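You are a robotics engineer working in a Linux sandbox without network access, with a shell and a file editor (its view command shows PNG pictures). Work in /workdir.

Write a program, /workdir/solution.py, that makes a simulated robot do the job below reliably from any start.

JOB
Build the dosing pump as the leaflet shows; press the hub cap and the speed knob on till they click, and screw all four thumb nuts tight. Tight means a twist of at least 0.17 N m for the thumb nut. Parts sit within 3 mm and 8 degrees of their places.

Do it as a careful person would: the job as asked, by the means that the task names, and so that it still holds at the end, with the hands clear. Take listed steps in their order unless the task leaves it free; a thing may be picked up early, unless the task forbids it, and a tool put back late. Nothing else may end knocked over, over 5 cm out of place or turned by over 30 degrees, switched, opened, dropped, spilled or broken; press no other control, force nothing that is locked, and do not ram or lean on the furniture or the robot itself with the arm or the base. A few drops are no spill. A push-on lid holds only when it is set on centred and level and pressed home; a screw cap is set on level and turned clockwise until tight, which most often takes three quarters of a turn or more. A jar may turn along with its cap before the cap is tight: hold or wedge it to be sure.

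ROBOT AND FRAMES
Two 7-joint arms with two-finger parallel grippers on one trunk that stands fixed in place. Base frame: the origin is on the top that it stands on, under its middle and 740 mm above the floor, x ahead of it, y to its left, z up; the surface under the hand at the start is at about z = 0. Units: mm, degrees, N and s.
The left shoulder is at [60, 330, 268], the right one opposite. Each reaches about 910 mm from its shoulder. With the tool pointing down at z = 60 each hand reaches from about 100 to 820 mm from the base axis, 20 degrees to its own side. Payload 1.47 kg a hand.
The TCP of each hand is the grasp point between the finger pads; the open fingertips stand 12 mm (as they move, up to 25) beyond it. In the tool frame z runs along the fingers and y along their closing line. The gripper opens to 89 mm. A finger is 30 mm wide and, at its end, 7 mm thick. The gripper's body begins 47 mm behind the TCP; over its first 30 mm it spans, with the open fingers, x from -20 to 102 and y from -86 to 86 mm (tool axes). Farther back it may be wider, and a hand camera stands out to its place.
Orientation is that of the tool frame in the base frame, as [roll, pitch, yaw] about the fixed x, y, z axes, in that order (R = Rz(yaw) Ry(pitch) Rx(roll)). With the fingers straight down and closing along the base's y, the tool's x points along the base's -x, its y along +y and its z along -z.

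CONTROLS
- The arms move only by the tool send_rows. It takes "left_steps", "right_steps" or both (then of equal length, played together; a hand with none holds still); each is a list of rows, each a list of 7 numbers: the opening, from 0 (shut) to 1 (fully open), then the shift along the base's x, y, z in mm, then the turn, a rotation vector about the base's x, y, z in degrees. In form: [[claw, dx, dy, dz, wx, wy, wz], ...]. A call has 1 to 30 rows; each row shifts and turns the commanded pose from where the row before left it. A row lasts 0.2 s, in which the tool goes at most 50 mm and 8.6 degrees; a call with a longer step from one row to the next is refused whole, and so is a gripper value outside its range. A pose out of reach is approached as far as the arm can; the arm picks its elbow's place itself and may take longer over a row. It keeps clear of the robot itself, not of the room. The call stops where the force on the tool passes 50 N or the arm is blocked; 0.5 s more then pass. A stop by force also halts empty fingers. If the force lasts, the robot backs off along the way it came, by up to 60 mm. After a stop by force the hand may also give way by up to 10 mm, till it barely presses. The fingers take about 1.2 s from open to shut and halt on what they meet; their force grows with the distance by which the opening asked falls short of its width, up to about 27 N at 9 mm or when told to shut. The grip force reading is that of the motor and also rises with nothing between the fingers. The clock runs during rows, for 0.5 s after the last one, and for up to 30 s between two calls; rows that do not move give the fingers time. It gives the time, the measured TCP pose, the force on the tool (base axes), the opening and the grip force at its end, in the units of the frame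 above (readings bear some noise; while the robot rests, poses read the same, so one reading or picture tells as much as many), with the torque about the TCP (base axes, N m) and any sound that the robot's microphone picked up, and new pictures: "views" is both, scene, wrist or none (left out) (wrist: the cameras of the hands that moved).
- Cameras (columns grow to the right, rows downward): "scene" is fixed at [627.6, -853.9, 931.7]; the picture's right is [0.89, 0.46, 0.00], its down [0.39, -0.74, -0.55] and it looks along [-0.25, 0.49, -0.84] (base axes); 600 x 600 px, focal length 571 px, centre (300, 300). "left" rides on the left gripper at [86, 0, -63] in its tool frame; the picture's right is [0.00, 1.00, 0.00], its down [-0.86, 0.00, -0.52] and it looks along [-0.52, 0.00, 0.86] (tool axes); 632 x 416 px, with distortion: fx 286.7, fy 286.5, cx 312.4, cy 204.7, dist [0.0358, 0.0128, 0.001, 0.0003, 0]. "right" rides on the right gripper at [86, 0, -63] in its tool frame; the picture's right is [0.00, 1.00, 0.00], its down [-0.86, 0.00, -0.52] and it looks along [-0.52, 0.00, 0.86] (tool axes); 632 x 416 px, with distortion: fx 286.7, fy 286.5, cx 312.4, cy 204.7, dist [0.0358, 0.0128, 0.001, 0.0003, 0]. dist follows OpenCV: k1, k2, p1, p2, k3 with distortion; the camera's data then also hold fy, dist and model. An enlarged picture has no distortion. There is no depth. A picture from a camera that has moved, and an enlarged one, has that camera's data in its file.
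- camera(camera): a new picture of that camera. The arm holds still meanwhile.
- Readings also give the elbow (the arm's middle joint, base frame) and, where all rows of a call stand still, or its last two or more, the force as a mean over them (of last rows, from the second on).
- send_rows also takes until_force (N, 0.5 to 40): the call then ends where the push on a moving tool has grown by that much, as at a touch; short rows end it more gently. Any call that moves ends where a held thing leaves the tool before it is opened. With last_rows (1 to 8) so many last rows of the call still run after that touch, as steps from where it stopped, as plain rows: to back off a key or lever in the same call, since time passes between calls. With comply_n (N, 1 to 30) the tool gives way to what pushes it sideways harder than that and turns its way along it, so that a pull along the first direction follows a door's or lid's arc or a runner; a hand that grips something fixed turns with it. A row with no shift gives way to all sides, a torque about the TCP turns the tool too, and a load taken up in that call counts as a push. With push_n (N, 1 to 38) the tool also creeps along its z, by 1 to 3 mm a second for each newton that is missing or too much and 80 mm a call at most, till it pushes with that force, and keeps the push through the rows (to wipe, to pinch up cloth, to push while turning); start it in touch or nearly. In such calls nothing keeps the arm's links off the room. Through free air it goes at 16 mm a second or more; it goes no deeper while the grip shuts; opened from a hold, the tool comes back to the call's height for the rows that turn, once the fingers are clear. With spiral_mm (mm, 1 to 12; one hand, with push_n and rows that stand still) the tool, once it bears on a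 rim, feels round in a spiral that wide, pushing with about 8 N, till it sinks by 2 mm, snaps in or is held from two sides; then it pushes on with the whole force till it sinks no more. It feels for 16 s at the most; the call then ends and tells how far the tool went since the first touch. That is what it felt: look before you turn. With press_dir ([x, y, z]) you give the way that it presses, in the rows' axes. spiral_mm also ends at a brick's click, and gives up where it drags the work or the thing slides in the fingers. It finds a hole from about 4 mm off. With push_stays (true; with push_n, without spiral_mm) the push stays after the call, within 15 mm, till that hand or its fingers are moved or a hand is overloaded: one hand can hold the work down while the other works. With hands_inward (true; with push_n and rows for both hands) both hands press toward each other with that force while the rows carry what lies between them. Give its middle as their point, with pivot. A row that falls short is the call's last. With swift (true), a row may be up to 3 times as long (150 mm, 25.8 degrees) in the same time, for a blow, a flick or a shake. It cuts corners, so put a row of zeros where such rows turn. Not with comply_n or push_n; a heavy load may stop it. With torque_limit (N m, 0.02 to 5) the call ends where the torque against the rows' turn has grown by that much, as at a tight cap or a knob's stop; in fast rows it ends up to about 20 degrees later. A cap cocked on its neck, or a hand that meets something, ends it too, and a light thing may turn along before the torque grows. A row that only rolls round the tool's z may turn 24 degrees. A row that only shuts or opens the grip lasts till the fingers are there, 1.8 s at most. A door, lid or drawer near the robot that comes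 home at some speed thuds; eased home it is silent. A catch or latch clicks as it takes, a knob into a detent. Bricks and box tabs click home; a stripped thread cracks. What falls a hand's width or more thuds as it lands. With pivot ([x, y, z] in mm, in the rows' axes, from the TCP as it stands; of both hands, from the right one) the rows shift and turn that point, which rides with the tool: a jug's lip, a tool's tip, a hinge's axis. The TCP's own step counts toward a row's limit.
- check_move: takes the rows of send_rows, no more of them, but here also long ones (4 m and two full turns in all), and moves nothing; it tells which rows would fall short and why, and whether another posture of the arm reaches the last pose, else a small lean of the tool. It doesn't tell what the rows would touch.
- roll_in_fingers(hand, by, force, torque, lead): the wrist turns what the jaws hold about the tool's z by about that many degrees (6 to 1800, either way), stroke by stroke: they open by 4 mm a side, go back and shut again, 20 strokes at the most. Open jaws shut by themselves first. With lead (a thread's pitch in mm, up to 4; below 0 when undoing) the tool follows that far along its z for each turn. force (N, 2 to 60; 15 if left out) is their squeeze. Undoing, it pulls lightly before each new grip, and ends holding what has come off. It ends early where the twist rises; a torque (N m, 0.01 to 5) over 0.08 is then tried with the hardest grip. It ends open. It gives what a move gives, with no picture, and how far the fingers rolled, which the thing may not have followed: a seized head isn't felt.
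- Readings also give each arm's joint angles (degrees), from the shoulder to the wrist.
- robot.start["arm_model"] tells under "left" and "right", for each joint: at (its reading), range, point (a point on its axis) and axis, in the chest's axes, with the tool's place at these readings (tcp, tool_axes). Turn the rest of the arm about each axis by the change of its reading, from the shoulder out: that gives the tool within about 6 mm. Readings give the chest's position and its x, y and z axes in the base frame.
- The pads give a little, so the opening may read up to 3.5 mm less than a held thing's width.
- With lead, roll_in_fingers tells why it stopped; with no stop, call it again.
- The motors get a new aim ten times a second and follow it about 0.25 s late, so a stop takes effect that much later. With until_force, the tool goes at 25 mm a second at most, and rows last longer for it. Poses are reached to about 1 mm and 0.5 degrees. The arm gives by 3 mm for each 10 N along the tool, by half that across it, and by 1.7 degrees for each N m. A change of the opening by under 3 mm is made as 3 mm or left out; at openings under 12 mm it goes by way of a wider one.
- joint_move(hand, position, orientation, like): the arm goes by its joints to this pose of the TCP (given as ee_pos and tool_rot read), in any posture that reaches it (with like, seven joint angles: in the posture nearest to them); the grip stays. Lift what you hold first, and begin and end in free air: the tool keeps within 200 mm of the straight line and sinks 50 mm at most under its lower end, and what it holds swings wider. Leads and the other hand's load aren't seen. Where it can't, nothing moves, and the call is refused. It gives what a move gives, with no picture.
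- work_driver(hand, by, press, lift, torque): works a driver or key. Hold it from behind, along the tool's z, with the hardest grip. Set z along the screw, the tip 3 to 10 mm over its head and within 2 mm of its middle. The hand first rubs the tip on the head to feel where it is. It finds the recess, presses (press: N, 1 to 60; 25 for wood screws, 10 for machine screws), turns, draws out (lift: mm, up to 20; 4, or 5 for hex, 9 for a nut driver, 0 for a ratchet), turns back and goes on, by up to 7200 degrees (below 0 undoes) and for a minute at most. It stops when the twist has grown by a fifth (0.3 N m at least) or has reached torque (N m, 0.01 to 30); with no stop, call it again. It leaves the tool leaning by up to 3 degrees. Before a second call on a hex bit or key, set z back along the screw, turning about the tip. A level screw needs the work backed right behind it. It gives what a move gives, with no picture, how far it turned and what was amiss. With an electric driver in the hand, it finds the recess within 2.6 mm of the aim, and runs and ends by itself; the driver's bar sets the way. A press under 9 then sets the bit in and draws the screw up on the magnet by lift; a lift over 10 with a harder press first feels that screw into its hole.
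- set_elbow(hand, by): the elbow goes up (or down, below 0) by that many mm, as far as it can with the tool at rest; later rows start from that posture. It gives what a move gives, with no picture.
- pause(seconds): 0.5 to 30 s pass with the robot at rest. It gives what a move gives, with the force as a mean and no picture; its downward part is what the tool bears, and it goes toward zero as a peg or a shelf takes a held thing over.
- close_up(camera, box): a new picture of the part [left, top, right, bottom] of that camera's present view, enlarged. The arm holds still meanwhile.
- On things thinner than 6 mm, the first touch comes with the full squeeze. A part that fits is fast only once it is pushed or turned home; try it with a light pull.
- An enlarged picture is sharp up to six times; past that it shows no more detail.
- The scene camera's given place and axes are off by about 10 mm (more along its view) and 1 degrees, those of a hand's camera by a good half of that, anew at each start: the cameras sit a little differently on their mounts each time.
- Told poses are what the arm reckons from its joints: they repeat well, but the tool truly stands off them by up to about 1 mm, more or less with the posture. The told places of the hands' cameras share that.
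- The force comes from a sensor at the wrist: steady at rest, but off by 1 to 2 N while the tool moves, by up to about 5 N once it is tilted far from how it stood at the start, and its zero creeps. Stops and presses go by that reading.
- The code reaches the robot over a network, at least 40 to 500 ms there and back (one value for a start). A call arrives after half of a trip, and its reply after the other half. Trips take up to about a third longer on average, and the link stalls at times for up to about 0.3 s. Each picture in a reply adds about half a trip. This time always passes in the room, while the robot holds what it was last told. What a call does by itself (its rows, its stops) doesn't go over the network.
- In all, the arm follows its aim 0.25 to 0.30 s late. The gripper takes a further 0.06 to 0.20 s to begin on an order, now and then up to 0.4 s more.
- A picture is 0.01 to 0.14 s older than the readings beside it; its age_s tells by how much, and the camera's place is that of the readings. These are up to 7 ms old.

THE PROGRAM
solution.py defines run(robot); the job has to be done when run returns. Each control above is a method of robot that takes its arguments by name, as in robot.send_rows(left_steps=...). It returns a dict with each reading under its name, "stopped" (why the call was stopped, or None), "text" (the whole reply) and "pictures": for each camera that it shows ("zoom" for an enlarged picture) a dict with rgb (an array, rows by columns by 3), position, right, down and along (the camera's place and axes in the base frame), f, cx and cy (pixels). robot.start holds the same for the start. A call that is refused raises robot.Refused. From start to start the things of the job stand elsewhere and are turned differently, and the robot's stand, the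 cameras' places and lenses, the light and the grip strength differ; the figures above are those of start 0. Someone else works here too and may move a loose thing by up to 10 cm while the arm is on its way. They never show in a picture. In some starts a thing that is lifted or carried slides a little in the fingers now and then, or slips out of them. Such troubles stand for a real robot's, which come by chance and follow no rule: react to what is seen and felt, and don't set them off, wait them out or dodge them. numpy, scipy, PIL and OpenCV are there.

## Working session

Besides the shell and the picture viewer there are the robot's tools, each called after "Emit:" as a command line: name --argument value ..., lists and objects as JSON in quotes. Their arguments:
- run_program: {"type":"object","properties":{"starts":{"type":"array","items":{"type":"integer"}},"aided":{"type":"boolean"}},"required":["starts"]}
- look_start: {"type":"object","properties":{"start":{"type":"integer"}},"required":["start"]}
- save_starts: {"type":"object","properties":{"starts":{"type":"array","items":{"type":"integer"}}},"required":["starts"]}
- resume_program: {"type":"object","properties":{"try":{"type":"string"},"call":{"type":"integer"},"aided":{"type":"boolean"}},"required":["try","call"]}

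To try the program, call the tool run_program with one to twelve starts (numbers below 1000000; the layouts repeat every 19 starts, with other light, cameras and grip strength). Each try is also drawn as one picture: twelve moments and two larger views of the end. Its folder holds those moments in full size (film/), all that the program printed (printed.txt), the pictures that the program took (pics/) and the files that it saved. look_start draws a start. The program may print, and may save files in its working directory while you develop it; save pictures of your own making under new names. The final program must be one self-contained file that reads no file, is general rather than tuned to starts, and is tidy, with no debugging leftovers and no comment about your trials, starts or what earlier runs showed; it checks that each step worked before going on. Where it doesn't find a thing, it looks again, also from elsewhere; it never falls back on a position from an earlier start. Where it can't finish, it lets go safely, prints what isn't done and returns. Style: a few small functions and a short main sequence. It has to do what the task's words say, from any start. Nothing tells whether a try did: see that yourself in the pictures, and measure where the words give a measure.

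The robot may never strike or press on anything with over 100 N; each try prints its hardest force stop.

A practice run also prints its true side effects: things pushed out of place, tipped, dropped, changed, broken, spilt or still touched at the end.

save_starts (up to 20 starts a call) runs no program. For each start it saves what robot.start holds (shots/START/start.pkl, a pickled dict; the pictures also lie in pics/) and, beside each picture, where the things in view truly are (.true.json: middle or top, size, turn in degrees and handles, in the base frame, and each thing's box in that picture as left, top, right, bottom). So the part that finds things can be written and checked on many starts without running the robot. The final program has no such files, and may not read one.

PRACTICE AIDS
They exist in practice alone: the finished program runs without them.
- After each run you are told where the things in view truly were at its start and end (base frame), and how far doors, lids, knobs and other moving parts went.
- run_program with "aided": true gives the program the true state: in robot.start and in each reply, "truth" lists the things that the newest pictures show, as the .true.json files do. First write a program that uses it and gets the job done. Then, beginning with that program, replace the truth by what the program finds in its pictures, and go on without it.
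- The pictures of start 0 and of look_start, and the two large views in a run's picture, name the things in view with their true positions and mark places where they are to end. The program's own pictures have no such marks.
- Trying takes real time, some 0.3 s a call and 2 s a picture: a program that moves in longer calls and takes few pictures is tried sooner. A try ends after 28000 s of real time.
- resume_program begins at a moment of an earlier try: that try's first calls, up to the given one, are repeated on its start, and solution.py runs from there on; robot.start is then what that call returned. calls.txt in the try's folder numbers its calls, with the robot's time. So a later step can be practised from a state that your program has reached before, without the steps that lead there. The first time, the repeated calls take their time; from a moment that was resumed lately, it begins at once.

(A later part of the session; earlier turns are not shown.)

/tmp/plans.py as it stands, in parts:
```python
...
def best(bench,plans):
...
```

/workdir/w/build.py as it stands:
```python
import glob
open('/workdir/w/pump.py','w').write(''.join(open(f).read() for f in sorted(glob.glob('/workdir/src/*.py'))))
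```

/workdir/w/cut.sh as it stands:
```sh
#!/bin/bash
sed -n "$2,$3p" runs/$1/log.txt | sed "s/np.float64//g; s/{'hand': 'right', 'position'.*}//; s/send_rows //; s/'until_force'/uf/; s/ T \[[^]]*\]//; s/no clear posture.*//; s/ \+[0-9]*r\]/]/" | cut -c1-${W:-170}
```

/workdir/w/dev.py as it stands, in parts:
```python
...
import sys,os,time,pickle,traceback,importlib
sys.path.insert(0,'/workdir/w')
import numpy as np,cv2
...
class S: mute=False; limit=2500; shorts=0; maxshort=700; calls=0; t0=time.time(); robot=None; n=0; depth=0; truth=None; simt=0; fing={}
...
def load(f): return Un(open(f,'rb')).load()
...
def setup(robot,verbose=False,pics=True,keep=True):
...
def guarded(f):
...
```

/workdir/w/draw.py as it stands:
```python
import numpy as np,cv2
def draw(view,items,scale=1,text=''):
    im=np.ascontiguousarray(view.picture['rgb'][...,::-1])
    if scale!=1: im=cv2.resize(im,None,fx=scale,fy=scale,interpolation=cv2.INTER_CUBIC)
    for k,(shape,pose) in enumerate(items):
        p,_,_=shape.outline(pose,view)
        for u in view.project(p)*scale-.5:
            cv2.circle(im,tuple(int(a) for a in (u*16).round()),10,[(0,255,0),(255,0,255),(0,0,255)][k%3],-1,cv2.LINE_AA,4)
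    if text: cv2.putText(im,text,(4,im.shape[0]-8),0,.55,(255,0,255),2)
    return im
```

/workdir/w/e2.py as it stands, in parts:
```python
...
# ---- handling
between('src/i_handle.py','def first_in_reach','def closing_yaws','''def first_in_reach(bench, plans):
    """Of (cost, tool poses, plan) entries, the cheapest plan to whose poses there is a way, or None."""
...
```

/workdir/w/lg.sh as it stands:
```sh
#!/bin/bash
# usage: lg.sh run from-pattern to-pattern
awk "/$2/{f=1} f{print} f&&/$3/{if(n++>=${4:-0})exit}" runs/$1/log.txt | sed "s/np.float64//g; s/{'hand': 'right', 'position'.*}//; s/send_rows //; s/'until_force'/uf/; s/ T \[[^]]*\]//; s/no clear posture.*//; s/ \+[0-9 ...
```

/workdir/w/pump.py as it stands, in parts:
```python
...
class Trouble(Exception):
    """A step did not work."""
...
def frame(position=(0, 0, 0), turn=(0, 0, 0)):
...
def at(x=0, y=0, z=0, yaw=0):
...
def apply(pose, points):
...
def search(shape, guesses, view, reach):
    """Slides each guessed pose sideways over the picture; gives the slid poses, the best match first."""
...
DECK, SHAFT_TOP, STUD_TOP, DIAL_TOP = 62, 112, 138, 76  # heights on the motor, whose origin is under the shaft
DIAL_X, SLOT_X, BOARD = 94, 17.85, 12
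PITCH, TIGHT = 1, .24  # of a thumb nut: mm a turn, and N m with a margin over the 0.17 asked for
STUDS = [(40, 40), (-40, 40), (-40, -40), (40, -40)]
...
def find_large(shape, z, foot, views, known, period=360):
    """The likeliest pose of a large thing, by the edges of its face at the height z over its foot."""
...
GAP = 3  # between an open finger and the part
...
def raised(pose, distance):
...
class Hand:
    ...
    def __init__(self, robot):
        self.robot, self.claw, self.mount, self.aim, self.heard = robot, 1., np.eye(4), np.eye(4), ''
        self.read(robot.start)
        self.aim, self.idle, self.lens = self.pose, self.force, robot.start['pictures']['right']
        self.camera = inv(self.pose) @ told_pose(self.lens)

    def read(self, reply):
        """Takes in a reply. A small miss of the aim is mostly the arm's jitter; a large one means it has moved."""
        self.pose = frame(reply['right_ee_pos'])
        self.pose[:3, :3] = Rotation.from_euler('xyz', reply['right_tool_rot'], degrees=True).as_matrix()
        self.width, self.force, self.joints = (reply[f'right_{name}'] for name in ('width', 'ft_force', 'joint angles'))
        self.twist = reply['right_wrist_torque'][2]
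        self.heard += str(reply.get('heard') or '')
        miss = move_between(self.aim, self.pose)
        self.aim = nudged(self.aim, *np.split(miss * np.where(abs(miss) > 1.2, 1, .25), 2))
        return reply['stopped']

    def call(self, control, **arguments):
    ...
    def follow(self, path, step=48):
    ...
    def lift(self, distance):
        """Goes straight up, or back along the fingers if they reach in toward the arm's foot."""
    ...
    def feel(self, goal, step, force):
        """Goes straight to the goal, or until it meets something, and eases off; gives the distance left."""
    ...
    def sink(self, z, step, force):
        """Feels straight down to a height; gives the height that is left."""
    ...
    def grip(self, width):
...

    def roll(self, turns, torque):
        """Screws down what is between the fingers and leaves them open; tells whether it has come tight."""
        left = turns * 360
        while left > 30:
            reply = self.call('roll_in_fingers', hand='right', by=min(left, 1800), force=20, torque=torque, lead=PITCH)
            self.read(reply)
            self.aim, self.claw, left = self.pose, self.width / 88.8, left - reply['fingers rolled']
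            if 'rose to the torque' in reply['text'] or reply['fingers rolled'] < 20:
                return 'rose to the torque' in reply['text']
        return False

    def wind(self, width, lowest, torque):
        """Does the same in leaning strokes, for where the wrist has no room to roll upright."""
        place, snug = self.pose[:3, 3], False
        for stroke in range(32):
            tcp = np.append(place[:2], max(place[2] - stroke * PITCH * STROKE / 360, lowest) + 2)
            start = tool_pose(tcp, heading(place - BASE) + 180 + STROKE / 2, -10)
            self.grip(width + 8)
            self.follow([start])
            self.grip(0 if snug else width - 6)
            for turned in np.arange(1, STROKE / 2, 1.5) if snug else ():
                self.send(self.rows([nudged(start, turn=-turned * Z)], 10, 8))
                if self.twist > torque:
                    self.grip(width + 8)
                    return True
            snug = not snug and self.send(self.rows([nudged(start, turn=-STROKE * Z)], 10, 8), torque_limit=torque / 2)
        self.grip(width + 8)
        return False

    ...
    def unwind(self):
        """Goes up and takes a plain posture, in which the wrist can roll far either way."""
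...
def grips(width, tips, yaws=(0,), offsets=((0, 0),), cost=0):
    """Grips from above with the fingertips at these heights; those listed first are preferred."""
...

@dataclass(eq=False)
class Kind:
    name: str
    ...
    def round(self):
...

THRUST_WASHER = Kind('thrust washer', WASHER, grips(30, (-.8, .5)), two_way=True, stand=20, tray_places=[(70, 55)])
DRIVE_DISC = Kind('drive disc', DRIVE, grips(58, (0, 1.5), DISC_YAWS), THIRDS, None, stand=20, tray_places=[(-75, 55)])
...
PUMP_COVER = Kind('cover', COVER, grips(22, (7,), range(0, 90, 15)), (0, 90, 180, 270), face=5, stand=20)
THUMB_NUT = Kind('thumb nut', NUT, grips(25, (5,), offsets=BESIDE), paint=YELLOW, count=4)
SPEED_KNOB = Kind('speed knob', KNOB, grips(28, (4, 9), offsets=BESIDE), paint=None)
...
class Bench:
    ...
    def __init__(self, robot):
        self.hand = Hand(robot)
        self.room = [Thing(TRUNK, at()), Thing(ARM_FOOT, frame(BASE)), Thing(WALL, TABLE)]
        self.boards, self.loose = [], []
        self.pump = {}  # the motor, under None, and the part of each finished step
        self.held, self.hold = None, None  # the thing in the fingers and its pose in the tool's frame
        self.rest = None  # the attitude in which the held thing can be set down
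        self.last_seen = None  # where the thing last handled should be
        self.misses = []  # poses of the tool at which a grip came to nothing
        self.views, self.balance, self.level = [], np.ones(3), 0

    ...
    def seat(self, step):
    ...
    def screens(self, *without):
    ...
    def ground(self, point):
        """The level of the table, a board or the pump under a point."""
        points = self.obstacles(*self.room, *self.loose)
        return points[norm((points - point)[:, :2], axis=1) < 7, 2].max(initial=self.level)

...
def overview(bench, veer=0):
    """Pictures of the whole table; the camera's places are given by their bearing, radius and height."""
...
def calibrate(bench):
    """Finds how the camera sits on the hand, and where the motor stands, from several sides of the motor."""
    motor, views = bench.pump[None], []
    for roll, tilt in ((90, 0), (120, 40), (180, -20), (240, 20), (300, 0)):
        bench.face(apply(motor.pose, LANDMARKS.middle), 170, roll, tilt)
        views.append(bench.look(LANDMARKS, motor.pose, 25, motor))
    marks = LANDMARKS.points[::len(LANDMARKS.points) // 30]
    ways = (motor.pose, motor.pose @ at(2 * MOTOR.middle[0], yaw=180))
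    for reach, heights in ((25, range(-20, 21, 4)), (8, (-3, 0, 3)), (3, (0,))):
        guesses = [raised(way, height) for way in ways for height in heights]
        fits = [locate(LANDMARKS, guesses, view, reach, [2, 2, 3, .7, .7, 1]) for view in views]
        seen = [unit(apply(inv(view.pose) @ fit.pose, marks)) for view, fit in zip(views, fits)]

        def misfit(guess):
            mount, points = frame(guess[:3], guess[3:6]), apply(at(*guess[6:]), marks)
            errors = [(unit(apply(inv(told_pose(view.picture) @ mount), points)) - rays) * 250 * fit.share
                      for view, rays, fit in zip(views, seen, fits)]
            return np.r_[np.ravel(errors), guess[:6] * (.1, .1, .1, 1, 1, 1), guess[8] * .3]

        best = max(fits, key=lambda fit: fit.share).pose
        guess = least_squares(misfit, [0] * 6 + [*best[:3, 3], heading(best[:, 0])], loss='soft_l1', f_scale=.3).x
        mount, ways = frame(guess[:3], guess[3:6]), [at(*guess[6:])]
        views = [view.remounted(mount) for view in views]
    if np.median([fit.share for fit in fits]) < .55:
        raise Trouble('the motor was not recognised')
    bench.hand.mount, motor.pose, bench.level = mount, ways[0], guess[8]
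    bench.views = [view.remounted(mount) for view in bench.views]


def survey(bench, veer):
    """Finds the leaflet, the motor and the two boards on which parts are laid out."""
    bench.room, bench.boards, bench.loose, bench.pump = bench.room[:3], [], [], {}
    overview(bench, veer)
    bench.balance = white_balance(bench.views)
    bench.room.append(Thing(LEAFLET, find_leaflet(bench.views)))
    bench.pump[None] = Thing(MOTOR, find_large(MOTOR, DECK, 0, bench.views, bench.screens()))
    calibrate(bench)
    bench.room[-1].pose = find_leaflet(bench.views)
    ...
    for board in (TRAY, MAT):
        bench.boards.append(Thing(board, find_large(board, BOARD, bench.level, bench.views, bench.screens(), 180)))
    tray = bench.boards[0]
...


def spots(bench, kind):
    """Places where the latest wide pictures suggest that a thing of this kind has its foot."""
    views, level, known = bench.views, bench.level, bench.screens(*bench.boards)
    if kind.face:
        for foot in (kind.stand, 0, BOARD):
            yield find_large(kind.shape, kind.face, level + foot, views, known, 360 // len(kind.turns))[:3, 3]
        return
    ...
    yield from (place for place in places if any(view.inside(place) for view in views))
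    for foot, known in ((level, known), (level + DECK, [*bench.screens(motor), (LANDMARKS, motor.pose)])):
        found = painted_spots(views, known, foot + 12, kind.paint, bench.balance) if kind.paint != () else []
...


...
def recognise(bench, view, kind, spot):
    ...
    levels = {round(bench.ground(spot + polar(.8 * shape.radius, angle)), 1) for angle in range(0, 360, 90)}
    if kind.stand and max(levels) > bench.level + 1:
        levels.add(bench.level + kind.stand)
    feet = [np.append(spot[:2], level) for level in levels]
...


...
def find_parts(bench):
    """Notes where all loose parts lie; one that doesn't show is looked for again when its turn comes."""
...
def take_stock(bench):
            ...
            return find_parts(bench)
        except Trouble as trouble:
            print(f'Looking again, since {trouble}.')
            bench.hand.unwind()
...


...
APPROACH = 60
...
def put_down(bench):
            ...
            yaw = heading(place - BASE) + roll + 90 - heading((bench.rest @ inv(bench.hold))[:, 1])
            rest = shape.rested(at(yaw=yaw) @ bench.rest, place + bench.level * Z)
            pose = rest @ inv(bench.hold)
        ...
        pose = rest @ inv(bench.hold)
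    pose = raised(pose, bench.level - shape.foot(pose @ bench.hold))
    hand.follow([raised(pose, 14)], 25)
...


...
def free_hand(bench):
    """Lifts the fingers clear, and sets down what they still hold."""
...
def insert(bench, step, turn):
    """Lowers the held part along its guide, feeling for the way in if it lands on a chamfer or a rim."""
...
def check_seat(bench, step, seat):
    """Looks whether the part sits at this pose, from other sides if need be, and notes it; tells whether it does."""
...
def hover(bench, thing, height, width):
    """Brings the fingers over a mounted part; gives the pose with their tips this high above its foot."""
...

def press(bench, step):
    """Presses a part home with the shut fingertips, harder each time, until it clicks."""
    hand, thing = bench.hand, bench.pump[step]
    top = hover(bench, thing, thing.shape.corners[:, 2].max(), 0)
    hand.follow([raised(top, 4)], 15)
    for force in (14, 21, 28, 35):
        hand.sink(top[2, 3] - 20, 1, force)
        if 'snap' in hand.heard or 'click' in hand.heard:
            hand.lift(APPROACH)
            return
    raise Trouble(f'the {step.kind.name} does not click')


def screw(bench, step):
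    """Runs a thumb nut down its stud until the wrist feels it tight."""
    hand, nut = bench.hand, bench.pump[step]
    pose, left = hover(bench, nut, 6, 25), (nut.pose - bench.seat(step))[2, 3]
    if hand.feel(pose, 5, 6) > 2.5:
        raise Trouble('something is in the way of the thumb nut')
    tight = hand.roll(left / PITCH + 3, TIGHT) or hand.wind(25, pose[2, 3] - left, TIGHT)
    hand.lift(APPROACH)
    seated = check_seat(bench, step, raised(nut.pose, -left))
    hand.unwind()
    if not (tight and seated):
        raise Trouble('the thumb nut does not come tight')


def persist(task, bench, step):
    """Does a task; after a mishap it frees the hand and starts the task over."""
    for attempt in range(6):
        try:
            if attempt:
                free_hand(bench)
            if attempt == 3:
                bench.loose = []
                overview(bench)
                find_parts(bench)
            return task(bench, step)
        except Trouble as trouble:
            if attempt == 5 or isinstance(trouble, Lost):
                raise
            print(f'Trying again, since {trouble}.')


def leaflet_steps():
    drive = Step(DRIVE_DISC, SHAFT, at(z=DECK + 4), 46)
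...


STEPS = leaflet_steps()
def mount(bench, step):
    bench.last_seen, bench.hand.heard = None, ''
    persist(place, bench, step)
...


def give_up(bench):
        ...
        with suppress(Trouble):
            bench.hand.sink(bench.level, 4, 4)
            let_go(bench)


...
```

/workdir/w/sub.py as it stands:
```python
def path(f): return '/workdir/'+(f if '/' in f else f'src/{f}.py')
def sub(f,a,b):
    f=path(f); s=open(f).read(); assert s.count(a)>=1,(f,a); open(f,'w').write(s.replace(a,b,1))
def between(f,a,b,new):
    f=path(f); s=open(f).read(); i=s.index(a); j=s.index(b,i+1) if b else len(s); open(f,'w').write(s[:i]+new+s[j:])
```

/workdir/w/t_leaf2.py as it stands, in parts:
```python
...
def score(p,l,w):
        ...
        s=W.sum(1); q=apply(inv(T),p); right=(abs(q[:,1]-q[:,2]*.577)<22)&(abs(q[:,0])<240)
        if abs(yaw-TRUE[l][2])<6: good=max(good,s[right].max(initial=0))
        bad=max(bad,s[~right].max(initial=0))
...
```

```bash
cd /workdir; python3 - <<'E'
import glob,re,numpy as np
for d in sorted(glob.glob('runs/056_start*')):
    L=open(d+'/log.txt').read().split('\n'); H=[];A=[]
    for l in L:
        m=re.search(r'\] hold \[([^\]]*)\] axis \[([^\]]*)\]',l)
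        if m: H.append([float(x) for x in m[1].split()]); A.append([float(x) for x in m[2].split()])
    H=np.array(H);A=np.array(A); k=abs(H[:,1])<3
    print(d[-3:],len(H),'median y',np.median(H[k,1]).round(2),'sd',H[k,1].std().round(2),'axis',np.median(A[k,:2],0).round(2))
E
W=200 w/lg.sh 056_start264 "STEP 0" "Trying" 1 | cut -c1-200
```

```text
249 22 median y 0.22 sd 0.23 axis [0.02 0.  ]
251 21 median y -0.3 sd 0.27 axis [ 0.09 -0.01]
254 22 median y 0.45 sd 0.31 axis [-0.03  0.08]
256 26 median y -0.02 sd 0.89 axis [-0.02  0.04]
257 23 median y -0.32 sd 0.24 axis [0.07 0.  ]
258 26 median y -0.02 sd 0.6 axis [-0.08  0.06]
259 25 median y 0.58 sd 0.79 axis [0.09 0.04]
260 22 median y 0.41 sd 0.31 axis [0.06 0.05]
261 22 median y 0.25 sd 0.2 axis [0.01 0.04]
262 22 median y -0.16 sd 0.66 axis [ 0.2  -0.02]
264 1 median y 0.06 sd 0.0 axis [52.42  2.11]
265 23 median y 0.14 sd 0.33 axis [-0.03  0.06]
[ 109   253s] === STEP 0 thrust washer
[ 112   258s] direct thrust washer (251.4,-114.7,22.5 y0.1 l0.0) ('pick', '(251.4,-114.7,47.8 roll252 tilt-0.0 wr288)', 'turn', 180)
[ 116   268s]   travel -> (251.9,-114.2,107.6 roll252 tilt0.1 wr289) [ 50. -25.  -2. 162.  -1.  42. -71.]
[ 117   268s]   fit#93 WASHER (251.8,-115.5,22.5 y-60.1 l0.0) d=[ 0.35 -0.78  0.  ] t=[ 0.    0.   -0.15] share=0.79 spread=0.77 len=261
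[ 119   272s]   n=13 {uf: 6} [ 252.  -115.3   48. ] w 36.0 F [-0.1 -0.1 -0.3] 
[ 119   272s]   feel left 0.4 off goal [0.22 0.15 0.23] [ 0.09  0.05 -0.02]
[ 120   274s]   n=2 {} [ 252.  -115.2   47.9] w 0.0 F [-0.3  0.1 -0.3] stopped in row 1 (right hand): the held thing left the tool; the commanded pose is now the measured one
Trying again, since the part has slipped out of the fingers.
[ 126   285s]   joint_move n=0  [367.6  11.3 340.2] w 6.0 F [-0.1 -0.3 -0.4] J [ 38.  -4.   9. 103.   0.  81.  -1.] 
[ 128   289s]   travel -> (251.1,-114.5,131.3 roll179 tilt-0.1 wr289) [ 39. -29.  10. 160.   6.  48.  -4.]
[ 129   289s]   fit#94 WASHER (251.4,-115.6,14.5 y-0.2 l0.0) d=[-0.02 -0.98  0.  ] t=[ 0.    0.   -0.15] share=0.34 spread=0.34 len=191
[ 129   289s]   fit#95 WASHER (254.5,-112.7,22.5 y0.0 l0.0) d=[3.07 1.98 0.  ] t=[0.   0.   0.04] share=0.74 spread=0.73 len=266
[ 129   289s]   fit#96 WASHER (254.5,-112.7,22.5 y0.1 l0.0) d=[ 0. -0.  0.] t=[0.   0.   0.03] share=0.74 spread=0.73 len=266
[ 129   289s] noted thrust washer (254.5,-112.7,22.5 y0.1 l0.0)
[ 129   289s] examine thrust washer [ 251.43 -114.67   14.5 ] -> ('thrust washer', array([ 254.51, -112.69,   24.5 ]), '(254.5,-112.7,22.5 y0.1 l0.0)')
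[ 132   292s] direct thrust washer (254.5,-112.7,22.5 y0.1 l0.0) ('pick', '(254.5,-112.7,47.8 roll102 tilt-0.0 wr292)', 'turn', 180)
[ 136   298s]   set_elbow n=0 {'hand': 'right', 'by': 200} [ 255.1 -112.4  108.4] w 36.0 F [ 0.  -0.1  0. ] J [ 45. -24.   3. 162.   2.  42.  77.] OOR: row 1
[ 136   298s]   travel -> (255.1,-112.4,108.4 roll102 tilt0.2 wr292) [ 45. -24.   3. 162.   2.  42.  77.]
[ 137   298s]   fit#97 WASHER (255.4,-112.7,22.5 y150.1 l0.0) d=[ 0.91 -0.04  0.  ] t=[0.   0.   0.05] share=0.86 spread=0.84 len=259
[ 139   303s]   n=13 {uf: 6} [ 255.5 -112.3   48. ] w 36.0 F [-0.1 -0.1 -0.4] 
[ 139   303s]   feel left 0.5 off goal [0.08 0.43 0.23] [-0.01 -0.22 -0.02]
Trying again, since the thrust washer was not gripped.
```

```bash
cd /workdir; cat > /tmp/e.py <<'E'
import sys; sys.path.insert(0,'/workdir/w')
from sub import *
sub('g_bench',"self.views, self.balance, self.level = [], np.ones(3), 0","self.views, self.balance = [], np.ones(3)")
sub('g_bench',"max(initial=self.level)","max(initial=0)")
sub('h_find',"mount, points = frame(guess[:3], guess[3:6]), apply(at(*guess[6:]), marks)","mount, points = frame(guess[:3], guess[3:6]), apply(at(*guess[6:8], yaw=guess[8]), marks)")
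sub('h_find',", guess[:6] * (.1, .1, .1, 1, 1, 1), guess[8] * .3]",", guess[:6] * (.1, .1, .1, 1, 1, 1)]")
sub('h_find',"[*best[:3, 3], heading","[*best[:2, 3], heading")
sub('h_find',"mount, ways = frame(guess[:3], guess[3:6]), [at(*guess[6:])]","mount, ways = frame(guess[:3], guess[3:6]), [at(*guess[6:8], yaw=guess[8])]")
sub('h_find',"bench.hand.mount, motor.pose, bench.level = mount, ways[0], guess[8]","bench.hand.mount, motor.pose = mount, ways[0]")
sub('h_find',"find_large(board, BOARD, bench.level, ","find_large(board, BOARD, 0, ")
sub('h_find',"views, level, known = bench.views, bench.level, bench.screens(*bench.boards)","views, known = bench.views, bench.screens(*bench.boards)")
sub('h_find',"kind.face, level + foot, views","kind.face, foot, views")
sub('h_find',"((level, known), (level + DECK, ","((0, known), (DECK, ")
sub('h_find',"""max(levels) > bench.level + 1:
        levels.add(bench.level + kind.stand)""","""max(levels) > 1:
        levels.add(kind.stand)""")
sub('i_handle',"place + bench.level * Z)","place)")
sub('i_handle',"raised(pose, bench.level - shape.foot","raised(pose, -shape.foot")
sub('j_build',"sink(bench.level, 4, 4)","sink(0, 4, 4)")
sub('f_kinds',"grips(30, (-.8, .5))","grips(30, (-.8, .1))")
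# clicks
sub('e_hand',"self.aim, self.heard = robot, 1., np.eye(4), np.eye(4), ''","self.aim, self.clicks = robot, 1., np.eye(4), np.eye(4), 0")
sub('e_hand',"self.heard += str(reply.get('heard') or '')","self.clicks += any(sound in str(reply.get('heard')) for sound in ('snap', 'click'))")
sub('j_build',"bench.last_seen, bench.hand.heard = None, ''","bench.last_seen, bench.hand.clicks = None, 0")
between('j_build',"def press(","def persist(",'''def press(bench, step):
    """Presses a part home with the shut fingertips, harder each time, until it clicks; firmly if it already has."""
    hand, thing, earlier = bench.hand, bench.pump[step], bench.hand.clicks
    top = hover(bench, thing, thing.shape.corners[:, 2].max(), 0)
    hand.follow([raised(top, 4)], 15)
    for force in (14, 21, 28, 35):
        hand.sink(top[2, 3] - 20, 1, force)
        if hand.clicks > earlier or earlier and force >= 28:
            return hand.lift(APPROACH)
    raise Trouble(f'the {step.kind.name} does not click')


def screw(bench, step):
    """Runs a thumb nut down its stud until the wrist feels it tight."""
    hand, nut = bench.hand, bench.pump[step]
    pose, left = hover(bench, nut, 6, NUT_WIDTH), (nut.pose - bench.seat(step))[2, 3]
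    if hand.feel(pose, 5, 6) > 2.5:
        raise Trouble('something is in the way of the thumb nut')
    turns, tight = hand.roll(left / PITCH + 3, TIGHT)
    if not (turns or tight):
        tight = hand.wind(NUT_WIDTH, pose[2, 3] - left, TIGHT)
    nut.pose = raised(nut.pose, -min(turns * PITCH, left))
    if hand.width < NUT_WIDTH + GAP:
        hand.grip(NUT_WIDTH + 2 * GAP)
    hand.lift(APPROACH)
    seated = check_seat(bench, step, raised(nut.pose, (bench.seat(step) - nut.pose)[2, 3]))
    hand.unwind()
    if not (tight and seated):
        raise Trouble('the thumb nut is not tight yet')


''')
between('e_hand',"    def roll(","    def wind(",'''    def roll(self, turns, torque):
        """Screws down what is between the fingers; gives the turns that were made, and whether it has come tight."""
        done, tight = 0, False
        while turns - done > .1 and not tight:
            by = min(turns - done, 5) * 360
            reply = self.call('roll_in_fingers', hand='right', by=by, force=20, torque=torque, lead=PITCH)
            self.read(reply)
            self.aim, self.claw = self.pose, self.width / 88.8
            done, tight = done + reply['fingers rolled'] / 360, 'rose to the torque' in reply['text']
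            if reply['fingers rolled'] < 20:
                break
        return done, tight

''')
sub('c_models',"PITCH, TIGHT = 1, .24  # of a thumb nut: mm a turn, and N m with a margin over the 0.17 asked for","NUT_WIDTH, PITCH = 25, 1\nTIGHT = .24  # N m, with a margin over the 0.17 that a thumb nut needs")
sub('f_kinds',"NUT, grips(25, (5,)","NUT, grips(NUT_WIDTH, (5,)")
between('j_build',"def persist(","def leaflet_steps(",'''def persist(task, bench, step):
    """Does a task; after a mishap it frees the hand and starts the task over, now and then with a new look round."""
    for attempt in range(1, ATTEMPTS + 1):
        try:
            if attempt > 1:
                free_hand(bench)
            if attempt % 4 == 0:
                bench.loose = []
                overview(bench)
                find_parts(bench)
            return task(bench, step)
        except (Trouble, ValueError) as trouble:
            if attempt == ATTEMPTS or isinstance(trouble, Lost):
                raise
            print(f'Trying again, since {trouble}.')


''')
sub('j_build',"@dataclass(eq=False)\nclass Step:","ATTEMPTS = 10\n\n\n@dataclass(eq=False)\nclass Step:")
sub('j_build',"    except Trouble as trouble:\n        print(f'Stopped","    except (Trouble, ValueError) as trouble:\n        print(f'Stopped")
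E
python3 /tmp/e.py; python3 w/build.py; grep -n "bench.level\|\.heard" w/pump.py; grep -n "CHECKPOINT 10 \|CHECKPOINT 15 " runs/056_start259/log.txt runs/056_start256/log.txt
cat > solution.py <<'E'
import sys; sys.path.insert(0,'/workdir/w')
from dev import *
def run(robot):
    robot=setup(robot)
    def main():
        b,S.calls,S.n=load('/workdir/runs/056_start259/cp_10.pkl'); b.hand.clicks=0; b.hand.read(robot.start); b.hand.clicks=1
        P.press(b,P.STEPS[9])
    guarded(main)
E
```

```text
runs/056_start259/log.txt:700:[ 661  1252s 1871r] CHECKPOINT 10 call 661
runs/056_start259/log.txt:846:[ 841  1746s 2464r] CHECKPOINT 15 call 841
runs/056_start256/log.txt:429:[ 410   680s 1377r] CHECKPOINT 10 call 410
runs/056_start256/log.txt:656:[ 682  1350s 2359r] CHECKPOINT 15 call 682
```

Emit:
resume_program --try "056_start259" --call 661

```text
start 259: the program ran to its end; ended at 1269 s after 11 calls; force stops 0; side effects: none; picture: runs/057_start259/film.png
truly, at the start (base frame, mm): pump motor middle [280.0, -359.0, 69.0], turned 128.0 degrees; thrust washer middle [270.0, -124.0, 22.0], turned -46.0 degrees; drive disc middle [170.0, -19.0, 25.0], turned -46.0 degrees; roller pin middle [119.0, -67.0, 22.0], turned -46.0 degrees; roller middle [110.0, 48.0, 10.0], turned 27.0 degrees; roller pin middle [154.0, -104.0, 22.0], turned -46.0 degrees; roller middle [79.0, -9.0, 9.0], turned 45.0 degrees; roller pin middle [188.0, -140.0, 22.0], turned -46.0 degrees; keeper disc middle [221.0, -73.0, 24.0], turned -46.0 degrees; track housing middle [447.0, -441.0, 28.0], turned -46.0 degrees; inlet fitting middle [771.0, -519.0, 9.0], turned -130.0 degrees; outlet fitting middle [511.0, -634.0, 15.0], turned 105.0 degrees; pump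 cover middle [668.0, -413.0, 30.0], turned -42.0 degrees; hub cap middle [533.0, -404.0, 7.0], turned 174.0 degrees; speed knob middle [418.0, -159.0, 9.0], turned 172.0 degrees; thumb nut middle [620.0, -490.0, 20.0], turned -46.0 degrees
truly, at the end (base frame, mm): pump motor middle [280.0, -359.0, 69.0], turned 128.0 degrees; drive disc middle [299.0, -383.0, 70.0], turned 9.0 degrees; roller pin middle [296.0, -363.0, 87.0], turned -178.0 degrees; roller middle [283.0, -397.0, 85.0], turned 37.0 degrees; roller pin middle [283.0, -396.0, 87.0], turned -68.0 degrees; roller middle [319.0, -391.0, 85.0], turned 148.0 degrees; roller pin middle [319.0, -391.0, 87.0], turned -141.0 degrees; keeper disc middle [299.0, -383.0, 98.0], turned -111.0 degrees; track housing middle [447.0, -441.0, 28.0], turned -46.0 degrees; inlet fitting middle [771.0, -519.0, 9.0], turned -130.0 degrees; outlet fitting middle [511.0, -634.0, 15.0], turned 105.0 degrees; pump cover middle [668.0, -413.0, 30.0], turned -42.0 degrees; hub cap middle [299.0, -383.0, 111.0], turned 138.0 degrees; speed knob middle [418.0, -159.0, 9.0], turned 172.0 degrees; thumb nut middle [620.0, -490.0, 20.0], turned -46.0 degrees; thumb nut middle [424.0, -566.0, 8.0], turned -24.0 degrees
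```

```bash
cd /workdir; cat runs/057_start259/log.txt | sed "s/np.float64//g; s/ T \[[^]]*\]//" | cut -c1-220
```

```text
[ 662  1254s    1r]   send_rows n=2 {} [ 298.2 -383.8  200.9] w 0.0 F [-1.3 -0.2 -0.8] 
[ 665  1256s    2r]   travel -> (298.3,-384.1,171.9 roll178 tilt-0.1 wr245) [-11. -45.  -2. 163.  -1.  62.   3.]
[ 666  1256s    3r]   fit#276 LANDMARKS (298.5,-383.4,0.2 y128.4 l0.0) d=[ 0.29 -0.02 -0.13] t=[ 0.    0.   -0.05] share=0.72 spread=0.71 len=382
[ 667  1256s    4r]   fit#277 CAP (298.6,-383.7,104.4 y128.4 l0.2) d=[-0.07  0.29  0.03] t=[ 0.   -0.    0.01] share=0.86 spread=0.84 len=126
[ 669  1261s    8r]   send_rows n=24 {'until_force': 14} [ 298.7 -384.1  141.4] w 0.0 F [-1.9 -0.1  0.3] stopped in row 11 TOUCH
[ 669  1261s    8r]   feel left 19.6 off goal [ 0.03 -0.19 19.58] [-0.   -0.    0.15]
[ 670  1264s   14r]   send_rows n=20 {'until_force': 21} [ 299.  -384.2  141.4] w 0.0 F [-1.9  0.2  0.8] stopped in row 10 TOUCH
[ 670  1264s   14r]   feel left 19.6 off goal [ 0.32 -0.24 19.58] [-0.   -0.    0.11]
[ 671  1267s   20r]   send_rows n=20 {'until_force': 28} [ 298.7 -384.3  141.4] w 0.0 F [-2.8  0.2  2.2] stopped in row 14 TOUCH
[ 671  1267s   20r]   feel left 19.6 off goal [-0.06 -0.28 19.58] [-0.   -0.    0.08]
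[ 672  1269s   21r] END
```

```bash
cd /workdir; cp w/pump.py w/pump_058.py; python3 w/full.py; cat solution.py | head -5; df -h /workdir | tail -1; du -sh runs
```

```text
import sys; sys.path.insert(0,'/workdir/w')
from dev import *
def run(robot):
    robot=setup(robot); S.limit=3500; S.maxshort=1500
    if False:
/dev/vda        252G   19G   63G  23% /
17G	runs
```

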